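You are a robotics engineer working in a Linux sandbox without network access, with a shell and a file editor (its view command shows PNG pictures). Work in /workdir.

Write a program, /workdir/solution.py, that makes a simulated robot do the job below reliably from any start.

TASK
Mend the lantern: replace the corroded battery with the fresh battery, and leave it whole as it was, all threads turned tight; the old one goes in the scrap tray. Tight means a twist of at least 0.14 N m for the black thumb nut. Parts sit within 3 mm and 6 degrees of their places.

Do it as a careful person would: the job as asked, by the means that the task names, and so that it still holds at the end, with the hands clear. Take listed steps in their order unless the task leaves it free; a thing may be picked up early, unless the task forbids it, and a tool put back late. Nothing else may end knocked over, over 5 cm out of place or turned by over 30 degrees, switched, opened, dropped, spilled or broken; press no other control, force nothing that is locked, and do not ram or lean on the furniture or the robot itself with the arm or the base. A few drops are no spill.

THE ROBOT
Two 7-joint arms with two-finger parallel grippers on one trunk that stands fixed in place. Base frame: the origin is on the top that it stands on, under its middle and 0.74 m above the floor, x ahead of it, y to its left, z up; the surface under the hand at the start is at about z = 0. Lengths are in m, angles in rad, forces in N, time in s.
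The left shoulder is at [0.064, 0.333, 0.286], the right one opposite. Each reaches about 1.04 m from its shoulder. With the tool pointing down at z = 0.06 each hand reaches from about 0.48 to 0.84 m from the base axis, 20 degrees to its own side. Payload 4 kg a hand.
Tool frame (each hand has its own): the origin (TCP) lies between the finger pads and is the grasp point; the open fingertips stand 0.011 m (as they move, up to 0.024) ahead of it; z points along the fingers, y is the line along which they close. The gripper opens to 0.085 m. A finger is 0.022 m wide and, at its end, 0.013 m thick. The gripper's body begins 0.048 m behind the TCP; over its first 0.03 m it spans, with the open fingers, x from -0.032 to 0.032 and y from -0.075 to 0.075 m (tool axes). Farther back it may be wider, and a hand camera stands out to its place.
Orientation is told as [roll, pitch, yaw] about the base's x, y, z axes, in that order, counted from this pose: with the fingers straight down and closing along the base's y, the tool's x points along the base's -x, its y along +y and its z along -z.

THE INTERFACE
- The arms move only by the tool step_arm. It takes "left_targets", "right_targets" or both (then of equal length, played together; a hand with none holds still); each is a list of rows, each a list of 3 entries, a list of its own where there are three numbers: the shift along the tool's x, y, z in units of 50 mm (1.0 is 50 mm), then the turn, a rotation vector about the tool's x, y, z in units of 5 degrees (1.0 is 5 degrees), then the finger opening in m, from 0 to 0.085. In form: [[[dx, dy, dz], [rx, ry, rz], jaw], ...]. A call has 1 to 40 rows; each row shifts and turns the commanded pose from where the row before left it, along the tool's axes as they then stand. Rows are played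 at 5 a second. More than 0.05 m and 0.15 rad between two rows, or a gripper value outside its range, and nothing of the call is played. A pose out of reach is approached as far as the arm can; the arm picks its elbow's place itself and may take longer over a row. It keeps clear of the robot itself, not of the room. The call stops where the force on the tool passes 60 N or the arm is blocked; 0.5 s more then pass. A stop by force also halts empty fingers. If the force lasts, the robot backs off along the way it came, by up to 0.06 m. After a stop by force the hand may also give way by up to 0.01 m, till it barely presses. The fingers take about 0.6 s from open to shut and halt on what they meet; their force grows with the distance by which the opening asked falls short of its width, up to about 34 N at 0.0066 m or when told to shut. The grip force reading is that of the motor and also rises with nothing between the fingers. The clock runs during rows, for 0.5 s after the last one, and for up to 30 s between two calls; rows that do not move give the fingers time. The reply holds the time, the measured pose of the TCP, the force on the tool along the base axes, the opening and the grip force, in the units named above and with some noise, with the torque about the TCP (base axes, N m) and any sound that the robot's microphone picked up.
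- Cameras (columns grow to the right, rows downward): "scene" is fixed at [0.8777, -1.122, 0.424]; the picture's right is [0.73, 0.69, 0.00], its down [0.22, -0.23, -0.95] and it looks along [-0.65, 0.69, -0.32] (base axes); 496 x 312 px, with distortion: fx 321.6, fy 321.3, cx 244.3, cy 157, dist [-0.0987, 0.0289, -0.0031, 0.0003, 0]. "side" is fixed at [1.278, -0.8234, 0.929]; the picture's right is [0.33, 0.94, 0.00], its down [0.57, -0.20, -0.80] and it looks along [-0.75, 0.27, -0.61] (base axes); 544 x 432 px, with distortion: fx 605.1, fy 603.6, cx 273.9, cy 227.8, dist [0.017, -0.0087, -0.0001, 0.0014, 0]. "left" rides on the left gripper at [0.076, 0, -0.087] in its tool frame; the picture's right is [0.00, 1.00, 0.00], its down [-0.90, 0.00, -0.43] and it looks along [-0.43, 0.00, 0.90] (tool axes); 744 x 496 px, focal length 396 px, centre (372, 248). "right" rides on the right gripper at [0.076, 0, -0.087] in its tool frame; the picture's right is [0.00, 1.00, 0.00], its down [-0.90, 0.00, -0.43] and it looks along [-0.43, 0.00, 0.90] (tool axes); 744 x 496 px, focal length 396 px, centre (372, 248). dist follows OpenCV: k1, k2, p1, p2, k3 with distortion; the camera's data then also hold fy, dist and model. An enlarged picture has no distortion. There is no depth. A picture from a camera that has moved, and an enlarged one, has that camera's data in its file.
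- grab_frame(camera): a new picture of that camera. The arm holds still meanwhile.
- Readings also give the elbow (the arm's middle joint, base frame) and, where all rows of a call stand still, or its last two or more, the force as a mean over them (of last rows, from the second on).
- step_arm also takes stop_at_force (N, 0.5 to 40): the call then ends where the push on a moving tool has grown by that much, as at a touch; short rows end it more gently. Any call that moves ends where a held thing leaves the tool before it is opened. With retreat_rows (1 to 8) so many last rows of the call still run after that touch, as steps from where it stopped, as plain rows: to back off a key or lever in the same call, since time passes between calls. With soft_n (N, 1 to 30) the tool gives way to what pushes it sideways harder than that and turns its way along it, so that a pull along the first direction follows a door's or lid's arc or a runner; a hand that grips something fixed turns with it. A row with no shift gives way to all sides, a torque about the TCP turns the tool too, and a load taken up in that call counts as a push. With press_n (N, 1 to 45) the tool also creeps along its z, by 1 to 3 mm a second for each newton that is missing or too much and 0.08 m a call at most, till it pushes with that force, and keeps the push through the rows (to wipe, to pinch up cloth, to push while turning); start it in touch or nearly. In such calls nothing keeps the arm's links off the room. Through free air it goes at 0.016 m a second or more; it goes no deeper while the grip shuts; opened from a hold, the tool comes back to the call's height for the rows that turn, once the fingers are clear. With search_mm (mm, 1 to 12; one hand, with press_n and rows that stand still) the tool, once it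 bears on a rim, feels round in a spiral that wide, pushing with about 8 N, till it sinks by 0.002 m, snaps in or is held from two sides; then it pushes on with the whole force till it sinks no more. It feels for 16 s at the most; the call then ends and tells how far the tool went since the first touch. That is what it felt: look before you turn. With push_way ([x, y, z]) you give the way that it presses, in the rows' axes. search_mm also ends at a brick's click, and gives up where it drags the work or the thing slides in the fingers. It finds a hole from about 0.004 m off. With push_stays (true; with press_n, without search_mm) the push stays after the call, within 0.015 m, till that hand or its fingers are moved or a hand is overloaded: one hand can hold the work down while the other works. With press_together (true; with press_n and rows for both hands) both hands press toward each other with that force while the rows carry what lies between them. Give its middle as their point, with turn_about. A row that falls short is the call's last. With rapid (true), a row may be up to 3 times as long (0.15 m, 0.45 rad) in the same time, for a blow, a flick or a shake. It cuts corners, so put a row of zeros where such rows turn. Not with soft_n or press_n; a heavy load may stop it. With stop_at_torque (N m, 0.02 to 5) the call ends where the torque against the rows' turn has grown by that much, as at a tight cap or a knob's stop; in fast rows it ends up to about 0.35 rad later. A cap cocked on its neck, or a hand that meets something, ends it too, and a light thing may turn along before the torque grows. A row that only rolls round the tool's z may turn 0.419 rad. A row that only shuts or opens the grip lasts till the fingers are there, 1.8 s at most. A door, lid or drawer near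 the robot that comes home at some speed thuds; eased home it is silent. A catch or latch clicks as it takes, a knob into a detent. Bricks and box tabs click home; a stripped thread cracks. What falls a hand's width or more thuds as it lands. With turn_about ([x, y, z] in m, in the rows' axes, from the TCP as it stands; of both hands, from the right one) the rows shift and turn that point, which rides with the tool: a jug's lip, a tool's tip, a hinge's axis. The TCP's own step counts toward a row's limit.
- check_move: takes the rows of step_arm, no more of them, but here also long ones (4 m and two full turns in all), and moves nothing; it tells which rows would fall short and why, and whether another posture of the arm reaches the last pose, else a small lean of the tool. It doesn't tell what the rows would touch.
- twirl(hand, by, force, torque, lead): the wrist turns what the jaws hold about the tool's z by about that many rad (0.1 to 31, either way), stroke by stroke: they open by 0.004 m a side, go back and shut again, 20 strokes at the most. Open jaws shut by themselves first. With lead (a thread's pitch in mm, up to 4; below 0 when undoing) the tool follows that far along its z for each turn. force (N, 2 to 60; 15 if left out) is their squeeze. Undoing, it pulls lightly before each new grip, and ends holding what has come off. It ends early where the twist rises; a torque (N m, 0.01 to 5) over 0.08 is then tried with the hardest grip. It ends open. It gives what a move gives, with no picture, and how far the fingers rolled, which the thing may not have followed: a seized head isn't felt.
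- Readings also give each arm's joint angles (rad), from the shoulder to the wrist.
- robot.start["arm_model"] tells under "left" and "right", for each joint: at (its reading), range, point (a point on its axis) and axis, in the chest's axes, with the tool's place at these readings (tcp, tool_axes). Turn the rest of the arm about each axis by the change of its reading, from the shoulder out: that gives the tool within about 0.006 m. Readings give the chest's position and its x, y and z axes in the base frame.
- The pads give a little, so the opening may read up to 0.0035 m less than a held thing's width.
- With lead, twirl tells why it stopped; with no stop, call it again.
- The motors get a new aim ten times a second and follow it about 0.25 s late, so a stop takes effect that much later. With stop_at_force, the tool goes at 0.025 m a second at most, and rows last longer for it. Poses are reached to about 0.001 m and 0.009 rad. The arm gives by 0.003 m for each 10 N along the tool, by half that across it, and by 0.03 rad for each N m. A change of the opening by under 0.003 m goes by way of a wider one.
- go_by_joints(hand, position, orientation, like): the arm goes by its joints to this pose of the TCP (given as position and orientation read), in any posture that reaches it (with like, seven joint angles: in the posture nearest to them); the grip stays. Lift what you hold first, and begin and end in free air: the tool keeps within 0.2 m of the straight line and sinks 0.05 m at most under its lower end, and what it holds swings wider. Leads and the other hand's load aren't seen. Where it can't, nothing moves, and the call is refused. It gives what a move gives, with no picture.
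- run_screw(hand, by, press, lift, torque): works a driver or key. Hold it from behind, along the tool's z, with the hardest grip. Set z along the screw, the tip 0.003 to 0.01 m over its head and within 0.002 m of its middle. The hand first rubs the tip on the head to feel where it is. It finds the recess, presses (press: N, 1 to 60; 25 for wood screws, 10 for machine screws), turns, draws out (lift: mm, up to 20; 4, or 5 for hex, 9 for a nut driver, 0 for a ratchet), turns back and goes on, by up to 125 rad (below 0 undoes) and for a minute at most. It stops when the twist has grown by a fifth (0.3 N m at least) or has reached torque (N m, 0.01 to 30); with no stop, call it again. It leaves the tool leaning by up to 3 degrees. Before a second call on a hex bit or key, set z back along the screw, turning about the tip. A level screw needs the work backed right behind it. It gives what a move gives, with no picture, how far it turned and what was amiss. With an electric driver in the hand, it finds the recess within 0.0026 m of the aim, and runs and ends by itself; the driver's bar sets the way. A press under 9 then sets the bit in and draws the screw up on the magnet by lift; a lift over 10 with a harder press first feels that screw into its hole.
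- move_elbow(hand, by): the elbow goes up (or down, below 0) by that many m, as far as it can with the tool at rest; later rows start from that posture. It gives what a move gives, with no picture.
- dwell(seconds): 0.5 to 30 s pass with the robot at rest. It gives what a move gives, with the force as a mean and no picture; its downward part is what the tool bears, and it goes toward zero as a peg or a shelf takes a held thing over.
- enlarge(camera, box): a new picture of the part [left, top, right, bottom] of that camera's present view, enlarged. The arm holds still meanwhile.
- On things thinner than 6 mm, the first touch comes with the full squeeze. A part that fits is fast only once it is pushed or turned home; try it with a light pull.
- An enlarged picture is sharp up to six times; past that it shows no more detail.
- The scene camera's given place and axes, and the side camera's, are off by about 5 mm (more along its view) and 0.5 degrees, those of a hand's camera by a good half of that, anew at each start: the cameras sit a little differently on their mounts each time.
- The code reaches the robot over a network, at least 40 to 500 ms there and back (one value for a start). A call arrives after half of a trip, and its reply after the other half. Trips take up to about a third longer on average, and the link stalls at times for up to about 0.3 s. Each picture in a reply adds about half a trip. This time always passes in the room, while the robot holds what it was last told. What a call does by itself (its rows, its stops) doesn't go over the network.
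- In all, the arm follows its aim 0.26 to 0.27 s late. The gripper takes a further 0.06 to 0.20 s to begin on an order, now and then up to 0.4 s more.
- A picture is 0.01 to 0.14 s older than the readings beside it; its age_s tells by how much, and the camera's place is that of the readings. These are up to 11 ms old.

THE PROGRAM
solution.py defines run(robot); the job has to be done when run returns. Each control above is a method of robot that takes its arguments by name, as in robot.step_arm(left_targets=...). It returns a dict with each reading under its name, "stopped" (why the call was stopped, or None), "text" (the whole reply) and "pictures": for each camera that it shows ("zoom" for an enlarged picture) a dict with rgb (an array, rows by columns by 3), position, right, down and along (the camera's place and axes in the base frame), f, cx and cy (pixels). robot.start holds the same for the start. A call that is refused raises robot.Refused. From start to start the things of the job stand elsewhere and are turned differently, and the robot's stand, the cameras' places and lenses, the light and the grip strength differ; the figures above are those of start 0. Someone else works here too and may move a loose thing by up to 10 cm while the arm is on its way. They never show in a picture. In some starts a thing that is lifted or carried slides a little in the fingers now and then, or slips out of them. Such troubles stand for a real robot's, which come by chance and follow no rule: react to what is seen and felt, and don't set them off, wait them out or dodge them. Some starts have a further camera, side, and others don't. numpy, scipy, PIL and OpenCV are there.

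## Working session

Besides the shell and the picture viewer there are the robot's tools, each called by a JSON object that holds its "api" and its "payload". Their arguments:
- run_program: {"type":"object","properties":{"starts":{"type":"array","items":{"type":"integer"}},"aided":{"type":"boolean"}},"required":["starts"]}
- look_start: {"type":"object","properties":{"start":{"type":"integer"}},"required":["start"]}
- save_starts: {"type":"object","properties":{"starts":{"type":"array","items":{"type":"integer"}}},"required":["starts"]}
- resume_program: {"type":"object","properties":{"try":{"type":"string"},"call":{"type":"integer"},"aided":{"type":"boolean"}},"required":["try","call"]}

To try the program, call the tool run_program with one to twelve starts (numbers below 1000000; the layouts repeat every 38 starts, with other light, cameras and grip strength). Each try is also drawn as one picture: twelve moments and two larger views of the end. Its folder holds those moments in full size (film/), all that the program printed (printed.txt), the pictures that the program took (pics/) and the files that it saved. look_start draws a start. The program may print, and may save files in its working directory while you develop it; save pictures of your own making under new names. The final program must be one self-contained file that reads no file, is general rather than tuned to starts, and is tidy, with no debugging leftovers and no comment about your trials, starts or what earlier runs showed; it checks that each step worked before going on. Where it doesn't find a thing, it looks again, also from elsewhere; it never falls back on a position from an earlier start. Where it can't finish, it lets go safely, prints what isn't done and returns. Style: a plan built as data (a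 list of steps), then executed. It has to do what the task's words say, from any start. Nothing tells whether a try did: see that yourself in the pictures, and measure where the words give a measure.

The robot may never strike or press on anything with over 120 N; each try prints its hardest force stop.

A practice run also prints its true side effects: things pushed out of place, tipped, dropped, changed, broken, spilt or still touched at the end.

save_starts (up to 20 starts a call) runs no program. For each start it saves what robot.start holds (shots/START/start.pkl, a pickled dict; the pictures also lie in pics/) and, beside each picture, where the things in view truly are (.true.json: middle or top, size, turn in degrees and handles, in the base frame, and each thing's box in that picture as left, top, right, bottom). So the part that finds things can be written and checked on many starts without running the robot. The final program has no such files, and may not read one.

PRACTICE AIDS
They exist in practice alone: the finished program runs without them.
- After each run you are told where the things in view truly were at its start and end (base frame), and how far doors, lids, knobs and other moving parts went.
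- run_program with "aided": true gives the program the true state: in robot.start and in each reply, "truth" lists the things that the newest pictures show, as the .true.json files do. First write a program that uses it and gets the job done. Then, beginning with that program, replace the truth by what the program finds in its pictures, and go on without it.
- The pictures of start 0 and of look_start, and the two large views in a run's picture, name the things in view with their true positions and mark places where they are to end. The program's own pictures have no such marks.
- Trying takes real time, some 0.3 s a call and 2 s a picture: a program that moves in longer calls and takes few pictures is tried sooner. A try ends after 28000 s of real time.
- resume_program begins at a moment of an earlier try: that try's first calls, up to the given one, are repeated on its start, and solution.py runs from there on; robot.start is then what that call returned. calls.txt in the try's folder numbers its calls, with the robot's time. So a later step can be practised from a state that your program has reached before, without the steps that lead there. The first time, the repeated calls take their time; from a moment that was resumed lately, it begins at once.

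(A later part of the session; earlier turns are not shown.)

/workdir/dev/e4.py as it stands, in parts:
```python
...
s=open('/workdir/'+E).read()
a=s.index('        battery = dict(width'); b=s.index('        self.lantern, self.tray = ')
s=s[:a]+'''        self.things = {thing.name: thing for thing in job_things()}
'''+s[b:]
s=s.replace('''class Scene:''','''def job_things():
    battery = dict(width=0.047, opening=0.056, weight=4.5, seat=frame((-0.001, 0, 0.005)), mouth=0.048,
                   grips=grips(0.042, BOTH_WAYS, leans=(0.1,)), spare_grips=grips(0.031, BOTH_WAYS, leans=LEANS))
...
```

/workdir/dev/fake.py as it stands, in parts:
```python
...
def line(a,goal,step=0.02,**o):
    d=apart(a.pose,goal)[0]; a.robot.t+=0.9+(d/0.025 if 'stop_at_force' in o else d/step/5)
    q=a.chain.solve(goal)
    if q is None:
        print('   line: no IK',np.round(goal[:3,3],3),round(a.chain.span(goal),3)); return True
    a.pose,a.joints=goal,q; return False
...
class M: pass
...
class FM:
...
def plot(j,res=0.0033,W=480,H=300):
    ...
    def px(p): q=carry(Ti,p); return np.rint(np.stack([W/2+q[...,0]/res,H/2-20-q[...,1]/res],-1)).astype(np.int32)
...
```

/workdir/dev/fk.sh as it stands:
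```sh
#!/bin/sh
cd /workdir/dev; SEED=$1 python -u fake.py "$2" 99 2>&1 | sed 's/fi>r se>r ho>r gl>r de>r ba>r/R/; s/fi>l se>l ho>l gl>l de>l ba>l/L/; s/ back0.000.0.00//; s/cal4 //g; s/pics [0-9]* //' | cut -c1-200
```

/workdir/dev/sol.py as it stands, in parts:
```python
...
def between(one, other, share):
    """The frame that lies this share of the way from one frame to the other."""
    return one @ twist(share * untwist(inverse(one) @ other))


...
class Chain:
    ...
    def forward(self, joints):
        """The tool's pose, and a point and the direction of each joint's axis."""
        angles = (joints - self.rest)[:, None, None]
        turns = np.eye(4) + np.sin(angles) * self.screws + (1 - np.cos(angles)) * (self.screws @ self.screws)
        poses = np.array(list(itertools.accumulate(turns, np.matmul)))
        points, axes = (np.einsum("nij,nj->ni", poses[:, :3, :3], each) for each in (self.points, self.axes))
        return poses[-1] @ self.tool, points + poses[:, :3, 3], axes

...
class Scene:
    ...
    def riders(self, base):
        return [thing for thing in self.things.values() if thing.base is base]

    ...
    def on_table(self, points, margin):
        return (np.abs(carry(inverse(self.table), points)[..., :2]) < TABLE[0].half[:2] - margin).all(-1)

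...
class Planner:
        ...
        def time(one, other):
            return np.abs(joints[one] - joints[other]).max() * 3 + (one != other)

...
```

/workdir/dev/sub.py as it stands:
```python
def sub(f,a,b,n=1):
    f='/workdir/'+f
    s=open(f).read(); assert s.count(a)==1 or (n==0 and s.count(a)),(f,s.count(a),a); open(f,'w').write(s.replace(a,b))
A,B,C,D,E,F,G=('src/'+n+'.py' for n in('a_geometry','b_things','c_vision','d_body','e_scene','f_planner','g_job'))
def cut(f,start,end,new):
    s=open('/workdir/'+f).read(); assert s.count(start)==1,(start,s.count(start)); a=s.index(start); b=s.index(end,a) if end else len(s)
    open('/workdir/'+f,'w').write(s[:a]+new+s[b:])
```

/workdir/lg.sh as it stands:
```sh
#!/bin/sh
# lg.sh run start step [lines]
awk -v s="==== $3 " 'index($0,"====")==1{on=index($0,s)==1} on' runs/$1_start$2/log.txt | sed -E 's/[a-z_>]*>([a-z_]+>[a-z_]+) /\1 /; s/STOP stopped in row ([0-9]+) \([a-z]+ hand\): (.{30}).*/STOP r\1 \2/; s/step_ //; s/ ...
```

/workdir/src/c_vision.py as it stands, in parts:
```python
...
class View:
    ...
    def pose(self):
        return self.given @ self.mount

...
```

```bash
cd /workdir; ./lg.sh 029 64 6 40; echo; ./lg.sh 029 59 21 40; echo;  ./lg.sh 029 53 5 200 | tail -42
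```

```text
==== 6 take off the hood (call 160)
 161 t653 J r move>swing (-0.0413 -0.7148 0.1815) y2.92 w0.0343 F(0.4 0.1 -0.1)
 162 t657 J r move>swing (0.3480 -0.6164 0.2139) y-2.90 w0.0343 F(0.2 -0.3 -0.8)
 163 t660 J r move>swing (0.4565 -0.2247 0.2472) y-2.45 w0.0343 F(0.0 0.1 0.4)
 164 t664 J r move>swing (0.1698 0.0664 0.2830) y-1.99 w0.0343 F(-0.1 0.8 0.4)
       sight lantern good 85/88 doubt 0.1 ERR(-0.2 -1.2 0.0) -0.2 tilt 0/0.0
       sight hood good 85/88 doubt 0.1 ERR(-0.2 -0.2 0.0) -0.2 tilt 0/0.0
 166 t666 r reach_for>grip (0.1701 0.0664 0.2826) y-1.99 w0.0401 F(-0.1 0.1 0.1)
 167 t670 r take>reach_for (0.1698 0.0650 0.2217) y-1.99 w0.0401 F(-0.3 0.3 -0.7)
       sight lantern good 83/93 doubt 0.1 ERR(-0.2 -1.2 0.0) -0.1 tilt 0/0.0
       sight hood good 83/93 doubt 0.1 ERR(-0.2 -0.2 0.0) -0.1 tilt 0/0.0
 169 t673 r take>reach_for (0.1706 0.0659 0.1835) y-1.99 w0.0401 F(-0.3 -0.6 0.6)
       sight lantern good 91/101 doubt 0.1 ERR(-0.2 -1.2 0.0) -0.1 tilt 0/0.0
       sight hood good 91/101 doubt 0.1 ERR(-0.2 -0.2 0.0) -0.1 tilt 0/0.0
 171 t675 r reach_for>settle (0.1698 0.0653 0.1834) y-1.99 w0.0401 F(0.0 0.2 -0.4)
 172 t676 r take>grip (0.1699 0.0653 0.1833) y-1.99 w0.0143 F(-0.3 0.2 0.1)
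 173 t678 r pick_up>take (0.1695 0.0658 0.2005) y-1.99 w0.0143 F(0.0 0.3 -1.8)
 174 t681 r take>go (0.1700 0.0649 0.2842) y-1.99 w0.0143 F(0.4 -0.1 -0.4)
       held hood True good 52/62 doubt 0.1 ERR(0.2 0.1 0.9) -0.3 tilt 0/0.3 in hand [ 0.3  0.2 62.3]
 176 t685 J r move>swing (0.4350 -0.2489 0.2514) y2.85 w0.0143 F(0.1 0.6 -1.1)
 177 t689 J r move>swing (0.2857 -0.5992 0.2189) y1.40 w0.0143 F(-0.5 0.2 -1.3)
 178 t691 J r move>swing (0.1772 -0.6506 0.2089) y0.93 w0.0050 F(0.3 -0.8 0.5) STOP stopped (right hand): the held thing left the tool; the commanded 
!!!! TROUBLE stopped (right hand): the held thing left the tool; the commanded pose is now the measured one [('take_off', 1716), ('set_aside', 1568), 
 179 t696 J r move>swing (0.1067 -0.6503 0.1347) y1.71 w0.0050 F(0.1 0.7 -0.6)
 181 t699 J r move>swing (0.1769 -0.5803 0.1349) y2.71 w0.0050 F(-0.2 -0.5 -0.6)
 183 t703 J r move>swing (0.1764 -0.7906 0.2152) y-3.07 w0.0050 F(0.5 1.1 -0.4)
 185 t707 J r move>swing (0.1068 -0.5111 0.2145) y-2.36 w0.0050 F(0.5 -0.3 -0.5)
 187 t714 J r move>swing (0.2686 -0.4058 0.2754) y-2.75 w0.0050 F(-0.5 0.2 -0.6) cpu1.6
 188 t718 J r move>swing (0.2571 -0.1876 0.3414) y3.14 w0.0050 F(-0.3 -0.3 -0.4)
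 189 t724 J r move>swing (0.0529 -0.0802 0.4099) y2.74 w0.0050 F(-0.5 0.3 -0.6)
 191 t729 J r move>swing (0.3132 -0.1820 0.4107) y2.34 w0.0050 F(1.5 -0.7 0.5) cpu1.4
 192 t733 J r move>swing (0.3491 -0.5025 0.4067) y1.94 w0.0050 F(-0.6 0.2 0.0)
 193 t737 J r move>swing (0.0487 -0.7101 0.3988) y1.54 w0.0050 F(0.4 -0.4 -0.1)
 194 t739 J l move>swing (-0.1277 0.7394 0.4102) y-1.14 w0.0445 F(1.2 -1.0 0.0)
 196 t742 J l move>swing (0.0492 0.7096 0.3993) y-1.54 w0.0445 F(-0.1 0.1 -0.9) cpu1.1
 197 t746 J r move>swing (0.3194 -0.5082 0.4089) y2.04 w0.0050 F(1.0 -0.1 0.2)
 198 t750 J r move>swing (0.2901 -0.2328 0.4104) y2.54 w0.0050 F(0.0 0.0 1.0)
 200 t756 J r move>swing (0.1501 -0.0970 0.4099) y2.34 w0.0050 F(-0.8 0.3 0.1) cpu1.5
 202 t760 J r move>swing (0.0462 0.1202 0.4101) y2.74 w0.0050 F(0.7 -0.3 0.2) cpu1.4
 204 t766 J r move>swing (0.3908 -0.1024 0.4189) y2.74 w0.0050 F(-0.5 0.1 0.2) cpu1.5

==== 21 return the lantern to its place (call 576)
 577 t1730 J r move>swing (0.5615 -0.3657 0.2719) y-2.51 w0.0347 F(0.4 0.1 0.2)
       sight lantern good 148/164 doubt 0.1 ERR(-0.2 1.5 0.0) 0.6 tilt 0/0.0
 579 t1738 J r move>swing (0.5622 -0.2946 0.2833) y2.23 w0.0347 F(0.5 0.5 1.0) cpu2.2
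       sight lantern good 154/159 doubt 0.1 ERR(-0.2 0.7 0.0) 0.7 tilt 0/0.0
 581 t1740 r reach_for>grip (0.5622 -0.2947 0.2832) y2.23 w0.0401 F(-0.1 -0.1 0.0)
 582 t1743 r take>reach_for (0.5622 -0.2956 0.2198) y2.23 w0.0401 F(-0.9 -0.1 0.4)
       sight lantern good 160/173 doubt 0.1 ERR(-0.2 0.3 0.0) 0.8 tilt 0/0.0
 584 t1747 r take>reach_for (0.5635 -0.2960 0.1828) y2.23 w0.0401 F(-1.2 0.8 -0.6)
       sight lantern good 148/182 doubt 0.1 ERR(-0.1 0.3 0.0) 0.8 tilt 0/0.0
 586 t1749 r take>grip (0.5638 -0.2962 0.1831) y2.23 w0.0141 F(0.1 0.1 0.2)
 587 t1751 r take>go (0.5632 -0.2966 0.2442) y2.23 w0.0141 F(-0.2 0.4 -9.1)
       held lantern True good 110/126 doubt 0.2 ERR(-0.8 0.1 0.7) 0.6 tilt 0/0.1 in hand [ -1.7  -0.  182.5]
 589 t1764 r haul>go (0.2825 -0.2271 0.2439) y2.91 w0.0141 F(-0.9 0.1 -9.1)
 590 t1766 r set_down>go (0.2812 -0.2286 0.2130) y2.91 w0.0136 F(0.9 0.4 -9.4)
 591 t1771 r set_down>touch (0.2814 -0.2293 0.1834) y2.91 w0.0136 F(-0.4 -0.4 -7.9) STOP r17 the force on the tool changed 
 592 t1772 r release>grip (0.2814 -0.2286 0.1835) y2.91 w0.0400 F(0.1 -0.2 -1.3)
 593 t1775 r release>go (0.2803 -0.2289 0.2229) y2.91 w0.0400 F(1.0 0.0 0.4)
 594 t1777 r release>go (0.2808 -0.2294 0.2843) y2.91 w0.0400 F(0.4 0.0 -0.3)
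 595 t1781 J r move>swing (0.3495 -0.1597 0.2715) y2.27 w0.0400 F(0.2 -0.2 -0.2)
       sight lantern good 169/188 doubt 0.1 ERR(-0.6 -0.3 0.0) 0.4 tilt 0/0.0

 131 t450 r unscrew>on_thread (0.2453 -0.4598 0.1798) y-1.63 w0.0221 F(0.5 -1.1 -5.7)
 132 t459 r unscrew>regrip (0.2447 -0.4611 0.1805) y0.43 w0.0318 F(0.2 0.5 0.1)
 133 t467 r take>unscrew (0.2435 -0.4597 0.1811) y-1.65 w0.0220 F(-0.7 3.5 4.2)
 134 t468 r unscrew>on_thread (0.2444 -0.4606 0.1810) y-1.65 w0.0220 F(-0.8 1.3 -2.3)
 135 t470 r unscrew>on_thread (0.2448 -0.4614 0.1819) y-1.65 w0.0220 F(-0.2 -0.2 -5.9)
 136 t478 r unscrew>regrip (0.2449 -0.4593 0.1811) y0.41 w0.0326 F(0.5 -0.1 0.1)
 137 t487 r take>unscrew (0.2456 -0.4608 0.1817) y-1.67 w0.0220 F(0.7 -2.1 2.6)
 138 t488 r unscrew>on_thread (0.2443 -0.4602 0.1816) y-1.67 w0.0220 F(0.4 -0.4 -2.9)
 139 t496 r unscrew>regrip (0.2457 -0.4602 0.1815) y0.43 w0.0319 F(-0.3 -0.3 0.4)
 140 t504 r take>unscrew (0.2462 -0.4602 0.1817) y-1.65 w0.0221 F(-1.1 0.5 2.9)
 141 t506 r unscrew>on_thread (0.2462 -0.4602 0.1818) y-1.66 w0.0221 F(-0.1 -0.3 -3.1)
 142 t514 r unscrew>regrip (0.2447 -0.4602 0.1822) y0.43 w0.0327 F(0.1 0.6 -0.1)
 143 t522 r take>unscrew (0.2432 -0.4596 0.1826) y-1.64 w0.0220 F(-2.7 1.7 3.7)
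 144 t523 r unscrew>on_thread (0.2435 -0.4601 0.1826) y-1.65 w0.0220 F(-0.9 1.8 -2.9)
 145 t531 r unscrew>regrip (0.2459 -0.4599 0.1823) y0.41 w0.0325 F(-1.1 -0.1 0.9)
 146 t539 r take>unscrew (0.2461 -0.4610 0.1831) y-1.67 w0.0220 F(1.3 -1.9 -0.1)
 147 t541 r unscrew>on_thread (0.2458 -0.4607 0.1831) y-1.67 w0.0220 F(0.4 -0.2 -2.4)
 148 t542 r unscrew>on_thread (0.2458 -0.4608 0.1832) y-1.67 w0.0220 F(0.1 -0.6 -6.3)
 149 t550 r unscrew>regrip (0.2451 -0.4603 0.1831) y0.43 w0.0320 F(-0.5 -0.8 -0.5)
 150 t559 r take>unscrew (0.2436 -0.4588 0.1836) y-1.65 w0.0221 F(-3.2 2.7 4.8)
 151 t560 r unscrew>on_thread (0.2449 -0.4598 0.1841) y-1.65 w0.0221 F(-1.1 1.4 -3.8)
 152 t569 r unscrew>regrip (0.2453 -0.4600 0.1833) y0.44 w0.0322 F(1.1 -0.8 -0.5)
 153 t577 r take>unscrew (0.2457 -0.4614 0.1836) y-1.65 w0.0220 F(0.5 -0.5 0.0)
 154 t578 r unscrew>on_thread (0.2451 -0.4610 0.1840) y-1.65 w0.0220 F(0.8 -0.8 -2.7)
 155 t586 r unscrew>regrip (0.2454 -0.4601 0.1834) y0.44 w0.0326 F(0.4 0.0 0.0)
 156 t594 r take>unscrew (0.2449 -0.4603 0.1838) y-1.65 w0.0222 F(1.0 0.5 0.1)
 157 t596 r unscrew>on_thread (0.2449 -0.4603 0.1838) y-1.65 w0.0222 F(-0.2 0.0 0.1)
 158 t597 r unscrew>on_thread (0.2456 -0.4604 0.1838) y-1.65 w0.0222 F(-1.1 0.4 -3.1)
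 159 t605 r unscrew>regrip (0.2446 -0.4602 0.1853) y0.44 w0.0321 F(-0.4 0.2 -0.7)
 160 t613 r take>unscrew (0.2444 -0.4593 0.1850) y-1.64 w0.0220 F(-1.3 2.6 0.2)
 161 t615 r unscrew>on_thread (0.2446 -0.4594 0.1860) y-1.64 w0.0220 F(-0.8 0.7 -0.1)
 162 t616 r unscrew>on_thread (0.2444 -0.4594 0.1873) y-1.64 w0.0220 F(0.1 -0.2 -0.0)
 163 t618 r unscrew>on_thread (0.2450 -0.4603 0.1891) y-1.64 w0.0220 F(-0.1 0.1 0.1)
 164 t619 r unscrew>grip (0.2449 -0.4603 0.1890) y-1.64 w0.0220 F(-0.0 -0.2 -0.1)
 165 t620 r pick_up>take (0.2445 -0.4601 0.2014) y-1.64 w0.0220 F(-1.1 0.0 0.2)
 166 t623 r take>go (0.2447 -0.4605 0.2883) y-1.64 w0.0220 F(-0.2 -0.3 0.9)
       held second nut True good 25/31 doubt 0.4 ERR(-0.2 1.0 1.1) 0.0 tilt 0/0.0 in hand [-0.5  0.2 27.2]
 168 t631 J r move>swing (0.5104 -0.3798 0.1488) y3.04 w0.0125 F(-0.1 0.2 0.6) STOP stopped (right hand): the held thing left the tool; the commanded 
!!!! TROUBLE stopped (right hand): the held thing left the tool; the commanded pose is now the measured one [('take_off', 1716), ('set_aside', 1568), 
 169 t632 J r move>swing (0.4398 -0.3799 0.1378) y3.01 w0.0125 F(0.4 0.3 0.3)
 171 t636 J r move>swing (0.3699 -0.3096 0.1379) y-2.38 w0.0125 F(0.5 0.6 0.1)
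==== 5 take off the second nut (call 172)
```

View /workdir/runs/029_start64/film.png

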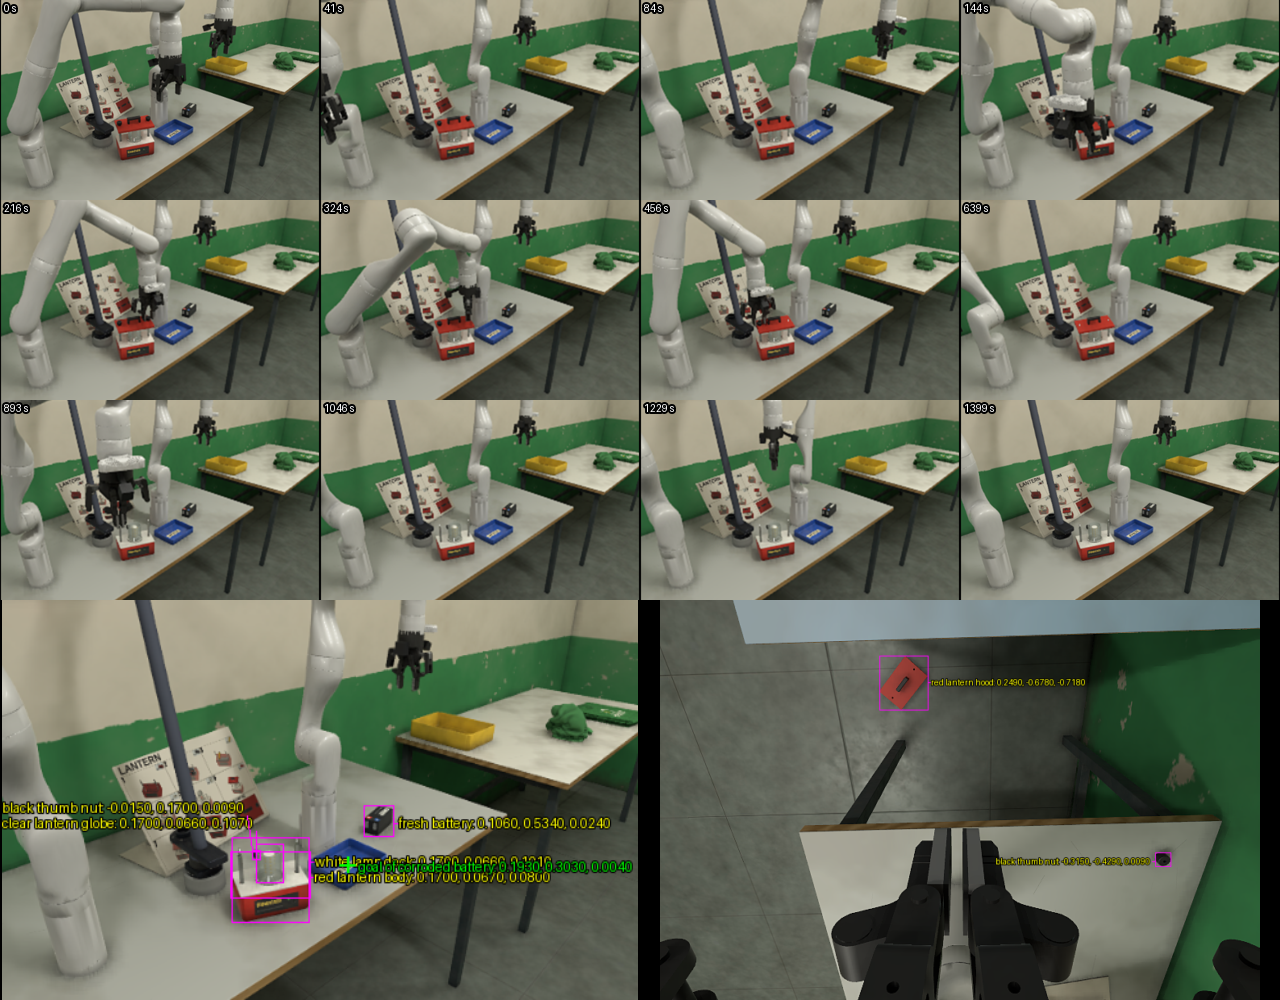

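```bash
cd /workdir; cat dev/fake.py dev/mkworld.py; for s in 56 66; do grep -B4 -A1 "held thing left" runs/029_start$s/log.txt | cut -c1-140; done
```

```text
"""Kinematic stand-in for the robot: tests the planner alone, with true places instead of pictures."""
import sys,time,pickle,os,traceback
os.environ['OMP_NUM_THREADS']='1'; os.environ['OPENBLAS_NUM_THREADS']='1'
sys.path.insert(0,'/workdir/dev')
import sol,geo
from sol import *
cv2.setNumThreads(1)
NAMES={'lantern':'red lantern body','tray':'scrap tray','leaflet':'leaflet','fresh battery':'fresh battery'}
WORLD=pickle.load(open('/workdir/dev/world.pkl','rb')) if os.path.exists('/workdir/dev/world.pkl') else {}
class Fake:
    class Refused(Exception): pass
    def __init__(s,n): s.start=geo.load(n); s.t=0; s.pics=0; s.log=[]
    def grab_frame(s,camera): s.pics+=1; s.t+=1.4; return dict(pictures={camera:s.start['pictures'][camera]})
def line(a,goal,step=0.02,**o):
    d=apart(a.pose,goal)[0]; a.robot.t+=0.9+(d/0.025 if 'stop_at_force' in o else d/step/5)
    q=a.chain.solve(goal)
    if q is None:
        print('   line: no IK',np.round(goal[:3,3],3),round(a.chain.span(goal),3)); return True
    a.pose,a.joints=goal,q; return False
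def swing(a,q):
    a.robot.t+=1+3*np.abs(q-a.joints).max(); a.pose,a.joints=a.chain.forward(q)[0],q; a.robot.log.append((a.side,q))
def grip(a,j):
    a.width=j+0.009 if j<a.jaw and j>0.004 and round(j+0.009,4) in(0.047,0.0215,0.0135,0.016,0.024,0.058) else j; a.jaw=j; a.robot.t+=1
Arm.line,Arm.swing,Arm.grip=line,swing,grip
Arm.holds=lambda a,w:True
_view=Scene.view
def view(s,arm,picture=None):
    v=_view(s,arm)
    if not hasattr(arm,'v0'): arm.v0=1
    pass
    v2=v; v2.trued=True
    arm.view=v2; return v2
Scene.view=view
class M: pass
def search(s,thing,views,middle,reach):
    P=s.truth.get(thing.name)
    if P is None: return None
    m=M(); m.pose=P; m.worth=views[0].shows(carry(P,thing.blocks[0].grid(0.03))).mean()
    s.vis.setdefault(thing.name,[]).append(round(m.worth,1))
    return m if m.worth>0.5 else None
Scene.search=search
M.good=True; M.absent=False
Scene.sight=lambda s,t,v:M
Scene.sight_held=lambda s,t:M
Scene.confirm=lambda *a:None
_ft=Scene.find_table
def ft(s,views):
    if s.table is None:
        if s.n in WORLD: s.table=WORLD[s.n]['table']
        else: _ft(s,views)
Scene.find_table=ft
Job.check_grip=lambda *a:None
class FM:
    def __init__(s,model,pose,views,*a,**k): s.pose=pose; s.mount=np.eye(4); s.share=1
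_cal=Job.calibrate
def cal(j,arm,thing):
    old,sol.Match=sol.Match,FM; p=j.robot.pics
    try: return _cal(j,arm,thing)
    finally: sol.Match=old; j.notes.append('cal%d'%(j.robot.pics-p))
Job.calibrate=cal
def fc(j):
    j.look_at(j.lantern,j.planner.worker)
Job.find_contacts=fc
def lower(j,thing,goal): thing.base.go(goal@inverse(thing.place),stop_at_force=3); j.robot.t+=5
Job.set_down=lower
Job.insert=lambda j,t:lower(j,t,frame((j.lantern.pose@t.seat)[:3,3],heading(t.pose)))
def unscrew(j,nut,arm): j.robot.t+=90; arm.go(arm.chain.upright(arm.pose[:3,3],SWEEP))
Job.unscrew=unscrew
def screw_on(j,nut,arm): j.robot.t+=90; j.insert(nut)
Job.screw_on=screw_on
def tighten(j,name):
    nut,arm=j.things[name],j.planner.worker
    j.reach_for(nut,arm,inverse(nut.pose)@arm.chain.upright(nut.pose[:3,3]+0.0295*UP,1.0)); arm.go(hover(arm.pose,j.lantern)); j.robot.t+=10
Job.tighten=tighten
_put=Job.put
def put(j,thing,base,place):
    arm=thing.base; _put(j,thing,base,place)
    if base is None: j.notes.append('%s>%s'%(thing.name[:2],arm.side[0])); j.parked.append([b.placed(thing.pose) for b in thing.blocks])
Job.put=put
_reach=Job.reach_for
def reach(j,thing,arm,grip):
    if thing.base is None and thing.name==j.victim:
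        j.victim=None; j.travel(arm,hover(thing.pose@grip,None)); s=j.scene
        for _ in range(100):
            a=j.rng.uniform(0,2*PI); P=shifted(thing.pose,j.rng.uniform(0.05,0.1)*np.array([np.cos(a),np.sin(a),0]))@frame(yaw=0 if thing.round else j.rng.uniform(-0.15,0.15))
            B=moved_balls(P,as_balls(s.model(thing)))
            if clearance(s.solids(thing)+s.stand,B)>0.008 and s.on_table(B[:,:3],0.005).all():
                thing.place=P; j.notes.append('MOVED %s(%.2f,%.2f)'%(thing.name,*P[:2,3])); raise Trouble('moved')
    if not np.allclose(grip[2,2],-1,atol=0.01): j.notes.append('lean%.2f'%np.arccos(-grip[2,2]))
    _reach(j,thing,arm,grip)
Job.reach_for=reach
def slide(j,thing):
    way=j.planner.slide(thing)
    if way is None: raise Trouble('no slide')
    arm,press,goal=way; j.hover_over(thing,arm,press); j.notes.append('SLIDE %s %s %.2f lean%.2f'%(thing.name,arm.side[0],apart(goal,thing.pose)[0],np.arccos(-press[2,2])))
    thing.place=goal; arm.go(hover(goal@press,None)); j.look_at(thing)
Job.slide=slide
def one(n,upto=99,seed=None,verbose=False):
    r=Fake(n); j=Job(r); T=geo.truth(n); s=j.scene; s.n=n; s.vis={}; j.notes=[]; j.parked=[]
    j.rng=np.random.default_rng([n,seed or 0]); j.victim=None if seed is None else j.rng.choice(['lantern','fresh battery','fresh battery','bar','deck','globe','hood','first nut','second nut'])
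    s.truth={k:frame((*T[v]['centre'][:2],0),np.radians(T[v]['yaw'])) for k,v in NAMES.items() if v in T}
    if 'leaflet' in s.truth: s.truth['leaflet']=s.truth['leaflet']@frame((0.137,-0.0735,0))
    if n in WORLD: s.truth.update({k:v for k,v in WORLD[n].items() if k!='table'})
    t0=time.time(); ok=True
    for words,step,*a in PLAN[:upto]:
        step=getattr(Job,step.__name__); t1=time.time()
        j.planner.unbar()
        for k in range(3):
            try:
                if k: j.recover()
                step(j,*a); break
            except Trouble as e:
                if str(e)!='moved': print('  ',n,words,':',e)
        else: ok=False; break
        if 'room' in words: j.notes.append('W=%s d%.2f r%.2f'%(j.planner.worker.side[0],apart(j.origin,j.lantern.pose)[0],j.planner.worker.chain.radius(j.lantern.pose[:3,3]))); j.parked.append([b.placed(j.lantern.pose) for b in LANTERN])
        if verbose: print(words,'t=%.0f cpu %.1f'%(r.t,time.time()-t1))
    if ok and upto>22: j.notes.append('back%.3f/%.2f'%apart(j.origin,j.lantern.pose))
    if not ok: pickle.dump(n,open('/tmp/failed','wb'))
    if verbose==2: return j
    print(n,'OK' if ok else 'FAIL','t=%.0f pics %d cpu %.0f'%(r.t,r.pics,time.time()-t0),len(j.overviews)-4,' '.join(j.notes),s.vis if upto<3 else '',flush=True)
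    return j
def plot(j,res=0.0033,W=480,H=300):
    s=j.scene; im=np.full((H,W,3),40,np.uint8); Ti=inverse(s.table)
    def px(p): q=carry(Ti,p); return np.rint(np.stack([W/2+q[...,0]/res,H/2-20-q[...,1]/res],-1)).astype(np.int32)
    def poly(b,c,fill=True):
        h=cv2.convexHull(px(b.grid(0.01)))
        cv2.fillConvexPoly(im,h,c) if fill else cv2.polylines(im,[h],True,c,1)
    poly(TABLE[0].placed(s.table),(170,170,170))
    for a in s.arms:
        for r in(0.25,0.65): cv2.circle(im,tuple(px(a.chain.shoulder).tolist()),int(r/res),(120,120,120),1)
        poly(a.chain.column()[0],(255,255,255)); poly(a.solids(a.home)[3],(90,90,90),False)
    for b in POST[:2]: poly(b,(0,0,0))
    for k,c in(('leaflet',(200,230,230)),('tray',(255,80,0)),('fresh battery',(30,30,30)),('lantern',(0,0,220))):
        if k in s.truth:
            for b in s.things[k].blocks[:4 if k=='leaflet' else 2]: poly(b.placed(s.truth[k]),c)
    for P in j.parked: poly(max(P,key=lambda b:b.half[0]*b.half[1]),(0,120,0) if len(P)<8 else (0,0,255),False)
    cv2.putText(im,'%d %s'%(s.n,j.notes[0] if j.notes else ''),(3,H-8),0,0.5,(0,255,255),1)
    return im
def work(a):
    import signal
    def h(*a): raise TimeoutError
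    signal.signal(signal.SIGALRM,h); signal.alarm(240)
    try: return plot(one(*a))
    except Exception: print(a,'CRASH',[(f.name,f.lineno) for f in traceback.extract_tb(sys.exc_info()[2])][2:10],repr(sys.exc_info()[1]),flush=True); return np.zeros((300,480,3),np.uint8)
def many(ns,upto=99,shift=None):
    from multiprocessing import Pool
    with Pool(2) as p: ims=p.map(work,[(n,upto,shift) for n in ns],1)
    while len(ims)%4: ims.append(ims[0]*0)
    cv2.imwrite('/workdir/pics/t.png',np.vstack([np.hstack(ims[i:i+4]) for i in range(0,len(ims),4)]))
if __name__=='__main__':
    if len(sys.argv)>3: one(eval(sys.argv[1])[0],int(sys.argv[2]),eval(os.environ.get('SEED','None')),verbose=True)
    else: many(eval(sys.argv[1]),int(sys.argv[2]) if len(sys.argv)>2 else 99,eval(os.environ.get('SEED','None')))
from rv import *
import sol,pickle
def loadck(path):
    class U(pickle.Unpickler):
        def persistent_load(s,name): return np.frombuffer(__import__('zlib').decompress(name[2]),bool).reshape(name[1]) if name[0]=='blank' else None if name=='robot' else np.zeros(name[1],np.uint8) if isinstance(name,tuple) else getattr(sol,name)
        def find_class(s,m,n): return getattr(sol,n) if hasattr(sol,n) and 'numpy' not in m else super().find_class(m,n)
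    return U(open(path,'rb')).load()
if __name__=='__main__':
    W=pickle.load(open('world.pkl','rb')) if os.path.exists('world.pkl') else {}
    NAMES={'lantern':'red lantern body','tray':'scrap tray','leaflet':'leaflet','fresh battery':'fresh battery'}
    for d in sorted(glob.glob('/workdir/runs/'+sys.argv[1]+'_start*')):
        n=int(d.split('start')[1]); f=d+'/ck02.pkl' if os.path.exists(d+'/ck02.pkl') else d+'/ckend.pkl'
        j=loadck(f); s=j.scene; T={}
        for c in calls(d)[::-1]:
            for t in c['reply'].get('truth',[]): T[t['name']]=t
        w={'table':s.table}; o=[]
        for k,v in NAMES.items():
            if not s.things[k].known: o.append(k+' MISSING'); continue
            P=s.things[k].pose; w[k]=P
            if v in T:
                Q=P@frame((-0.137,0.0735,0)) if k=='leaflet' else P
                o.append('%s %.0fmm %.1f'%(k[:4],np.linalg.norm(Q[:2,3]-T[v]['centre'][:2])*1000,(np.degrees(heading(P))-T[v]['yaw']+90)%180-90))
        if n<38: W[n]=w
        print(n,fmt(s.table),' | '.join(o))
    pickle.dump(W,open('world.pkl','wb'))
       sight hood good 96/104 doubt 0.1 ERR(0.3 0.1 0.0) 0.2 tilt 0/0.0
 176 t662 step_ r take_off>pick_up>take>reach_for>settle (0.3256 -0.2548 0.1831) y2.92 w0.0400 F(-0.4 -0.1 -0.2)
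 177 t664 step_ r take_off>pick_up>take>grip (0.3256 -0.2549 0.1830) y2.92 w0.0142 F(0.1 -0.2 0.1)
 178 t665 step_ r take_off>pick_up>take (0.3262 -0.2547 0.2014) y2.92 w0.0137 F(-0.1 -0.3 -1.5)
 179 t668 step_ r take_off>pick_up>take>go (0.3245 -0.2549 0.2693) y2.92 w0.0036 F(-0.7 -0.3 -0.4) STOP stopped in row 9 (right hand): the h
!!!! TROUBLE stopped in row 9 (right hand): the held thing left the tool; the commanded pose is now the measured one [('take_off', 1714), ('
 180 t673 go_by r recover>hunt>close_views>travel>move>swing (0.3947 -0.2552 0.3162) y1.26 w0.0036 F(-0.8 0.2 -0.3)
 386 t1168 step_ l put_in>bring>pick_up>take>reach_for>settle (-0.2416 -0.0292 0.0529) y0.17 w0.0564 F(-0.2 -0.5 0.4)
 387 t1169 step_ l put_in>bring>pick_up>take>reach_for>settle (-0.2413 -0.0316 0.0552) y0.16 w0.0564 F(0.9 -0.4 -0.2)
 388 t1170 step_ l put_in>bring>pick_up>take>reach_for>settle (-0.2410 -0.0298 0.0538) y0.16 w0.0564 F(0.1 0.6 0.1)
 389 t1172 step_ l put_in>bring>pick_up>take>grip (-0.2409 -0.0297 0.0539) y0.15 w0.0469 F(0.3 -0.1 0.3)
 390 t1175 step_ l put_in>bring>pick_up>take>go (-0.2415 -0.0309 0.1534) y0.15 w0.0382 F(-0.3 -0.2 -0.1) STOP stopped in row 12 (left hand):
!!!! TROUBLE stopped in row 12 (left hand): the held thing left the tool; the commanded pose is now the measured one [('put_in', 1733), ('br
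 391 t1178 go_by l recover>hunt>close_views>travel>move>swing (-0.2406 0.0399 0.1662) y0.77 w0.0382 F(0.7 -0.2 0.8)
```

```bash
cd /workdir/dev; python - <<'EOF'
from sub import *
f='dev/fake.py'
sub(f,'''    a.pose,a.joints=goal,q; return False
def swing(a,q):
''','''    track(a,[between(a.pose,goal,k) for k in np.linspace(0,1,int(d/0.02)+2)])
    a.pose,a.joints=goal,q; return False
def track(a,poses):
    j=a.robot.job
    for t in j.scene.riders(a): j.paths.append((t.name,np.array([(p@t.place)[:3,3] for p in poses])))
def exposure(j):
    L=off=edge=high=higher=0; s=j.scene
    for n,P in j.paths:
        d=np.linalg.norm(np.diff(P,axis=0),axis=1); M=(P[1:]+P[:-1])/2
        L+=d.sum(); off+=d[~s.on_table(M,0.01)].sum(); edge+=d[~s.on_table(M,0.06)].sum()
        far=np.hypot(*(M-j.work)[:,:2].T)>0.15
        high+=d[(M[:,2]>0.13)&far].sum(); higher+=d[(M[:,2]>0.25)&far].sum()
    return L,off,edge,high,higher
def swing(a,q):
    track(a,[a.chain.forward(k)[0] for k in np.linspace(a.joints,q,15)])
''')
sub(f,"j.notes=[]; j.parked=[]","j.notes=[]; j.parked=[]; j.paths=[]; r.job=j; j.work=np.zeros(3)")
sub(f,"if 'room' in words: j.notes","if 'room' in words: j.work=j.lantern.pose[:3,3]; j.notes")
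sub(f,"'t=%.0f pics %d cpu %.0f'%(r.t,r.pics,time.time()-t0),","'t=%.0f pics %d cpu %.0f'%(r.t,r.pics,time.time()-t0),'L%.1f off%.2f edge%.2f hi%.1f/%.1f'%exposure(j),")
sub(f,'''    cv2.putText(im,''','''    for n,P in j.paths:
        for p,q in zip(P,P[1:]): cv2.line(im,tuple(px(p).tolist()),tuple(px(q).tolist()),(0,200,0) if p[2]<0.13 else (0,140,255) if p[2]<0.25 else (255,0,255),1)
    cv2.putText(im,''')
sub(f,"def plot(j,res=0.0033,W=480,H=300)","def plot(j,res=0.0042,W=400,H=260)")
sub(f,"np.zeros((300,480,3),np.uint8)","np.zeros((260,400,3),np.uint8)")
sub(f,"H/2-20-","H/2-32-")
EOF
cd ..; time dev/fk.sh None "list(range(38))" | cut -c1-110
```

```text
Still running in the background as job /tmp/bash_jobs.1000/1f3f8e3a914f (pid 3009).
```

```bash
cd /workdir; sort -n /tmp/bash_jobs.1000/1f3f8e3a914f/stdout | cut -c1-100; python -c "
import cv2
im=cv2.imread('pics/t.png'); print(im.shape); cv2.imwrite('pics/t1.png',im[:1300]); cv2.imwrite('pics/t2.png',im[1300:])"
```

```text
0 OK t=1349 cpu 30 L8.8 off0.00 edge0.00 hi2.4/1.1 5 W=r d0.06 r0.28 R 
1 OK t=1364 cpu 32 L8.5 off0.00 edge0.34 hi2.0/0.0 5 W=r d0.08 r0.28 R 
2 OK t=1275 cpu 35 L9.5 off0.00 edge0.00 hi2.6/0.4 5 W=r d0.00 r0.30 R lean0.35 fr>r 
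3 OK t=1236 cpu 38 L8.3 off0.00 edge0.25 hi2.1/0.3 5 W=l d0.00 r0.32 L 
4 OK t=1344 cpu 45 L9.1 off0.00 edge0.25 hi2.8/1.2 5 W=r d0.09 r0.28 R 
5 OK t=1384 cpu 73 L10.7 off0.00 edge0.27 hi3.5/1.6 5 W=r d0.32 r0.54 R 
6 OK t=1369 cpu 65 L9.4 off0.00 edge0.00 hi2.7/0.0 6 lean0.35 W=r d0.12 r0.28 R 
7 OK t=1416 cpu 58 L9.8 off0.00 edge0.00 hi3.2/0.6 5 W=r d0.08 r0.28 R lean0.60 fr>r 
8 OK t=1392 cpu 57 L8.9 off0.00 edge0.00 hi2.0/0.5 5 W=r d0.06 r0.28 R lean0.35 fr>r 
9 OK t=1412 cpu 81 L11.2 off0.00 edge0.00 hi3.2/1.1 5 lean0.35 W=r d0.29 r0.28 R 
10 OK t=1404 cpu 51 L9.6 off0.00 edge0.00 hi3.2/1.6 5 lean0.35 W=r d0.12 r0.27 R 
11 OK t=1475 cpu 56 L14.2 off4.43 edge6.70 hi6.7/0.0 5 W=r d0.03 r0.32 R lean0.30 fr>r 
12 OK t=1372 cpu 68 L10.2 off0.00 edge0.00 hi3.5/0.7 5 W=r d0.06 r0.28 R 
13 OK t=1427 cpu 54 L11.0 off0.00 edge0.00 hi4.2/2.4 5 lean0.35 W=r d0.08 r0.27 R 
14 OK t=1393 cpu 58 L10.1 off0.79 edge1.15 hi2.7/0.0 5 W=r d0.34 r0.27 R 
15 OK t=1400 cpu 47 L8.9 off0.00 edge0.00 hi2.4/0.9 5 W=r d0.06 r0.27 R 
16 OK t=1413 cpu 83 L9.4 off0.00 edge0.17 hi2.1/0.5 5 lean0.35 W=r d0.18 r0.28 R lean0.60 fr>r 
17 OK t=1471 cpu 57 L10.8 off0.00 edge0.00 hi3.8/1.5 5 W=r d0.07 r0.27 R lean0.75 fr>r 
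18 OK t=1353 cpu 55 L8.7 off0.00 edge0.00 hi2.3/0.8 5 W=r d0.08 r0.27 R 
19 OK t=1502 cpu 67 L16.0 off5.76 edge6.51 hi7.8/1.9 5 W=r d0.00 r0.45 R co>r lean0.60 
20 OK t=1497 cpu 52 L10.5 off0.00 edge0.00 hi3.9/1.8 5 lean0.35 W=r d0.10 r0.28 R lean0.55 fr>l 
21 OK t=1381 cpu 62 L10.2 off0.00 edge0.00 hi2.8/1.1 5 W=r d0.31 r0.48 R 
22 OK t=1389 cpu 44 L8.6 off0.00 edge0.00 hi2.1/0.0 5 lean0.35 W=r d0.13 r0.27 R 
23 OK t=1377 cpu 33 L13.5 off5.21 edge6.51 hi7.1/1.0 5 W=l d0.00 r0.43 L 
24 OK t=1371 cpu 28 L14.3 off4.77 edge6.77 hi6.6/0.0 5 W=r d0.00 r0.35 R lean0.30 fr>r 
25 OK t=1558 cpu 44 L12.2 off0.00 edge0.00 hi5.2/3.9 5 lean0.30 W=l d0.03 r0.50 L co>l lean0.30 
26 OK t=1426 cpu 32 L13.3 off5.27 edge6.38 hi5.6/0.2 5 W=r d0.00 r0.41 R lean0.35 fr>l 
27 OK t=1452 cpu 36 L11.0 off0.00 edge0.25 hi3.6/1.8 5 lean0.60 W=r d0.30 r0.40 R lean0.35 fr>r lean
28 OK t=1592 cpu 91 L13.3 off0.00 edge0.00 hi5.4/3.5 5 lean0.30 W=l d0.06 r0.54 L co>l cal0 lean0.60
29 OK t=1413 cpu 36 L11.0 off0.00 edge0.00 hi4.5/2.0 6 W=r d0.06 r0.28 R lean0.35 fr>r 
30 OK t=1568 cpu 52 L13.7 off0.00 edge0.00 hi5.7/4.0 5 lean0.60 W=l d0.06 r0.53 L co>l lean0.60 fr>r
   31 find the things on it : the fresh battery is not to be seen
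31 OK t=1454 cpu 37 L9.8 off0.00 edge0.00 hi3.2/0.0 10 lean0.60 W=r d0.14 r0.28 R lean0.30 
32 OK t=1600 cpu 29 L15.2 off6.09 edge6.41 hi7.9/1.3 5 W=l d0.00 r0.47 L SLIDE fresh battery r 0.05 
33 OK t=1538 cpu 29 L16.3 off6.67 edge7.56 hi8.3/1.6 5 lean0.60 W=l d0.14 r0.53 L fr>l lean0.30 
34 OK t=1737 cpu 38 L15.2 off1.19 edge2.38 hi6.4/4.4 5 lean0.30 W=r d0.04 r0.47 R co>r fr>l 
35 OK t=1409 cpu 21 L9.2 off0.00 edge0.00 hi2.7/0.7 6 lean0.35 W=r d0.10 r0.28 R 
36 OK t=1407 cpu 22 L9.9 off0.00 edge0.00 hi2.9/0.8 6 W=r d0.04 r0.29 R lean0.35 fr>r 
37 OK t=1437 cpu 24 L12.2 off0.00 edge0.00 hi6.1/3.9 5 W=r d0.14 r0.28 R 
(2600, 1600, 3)
```

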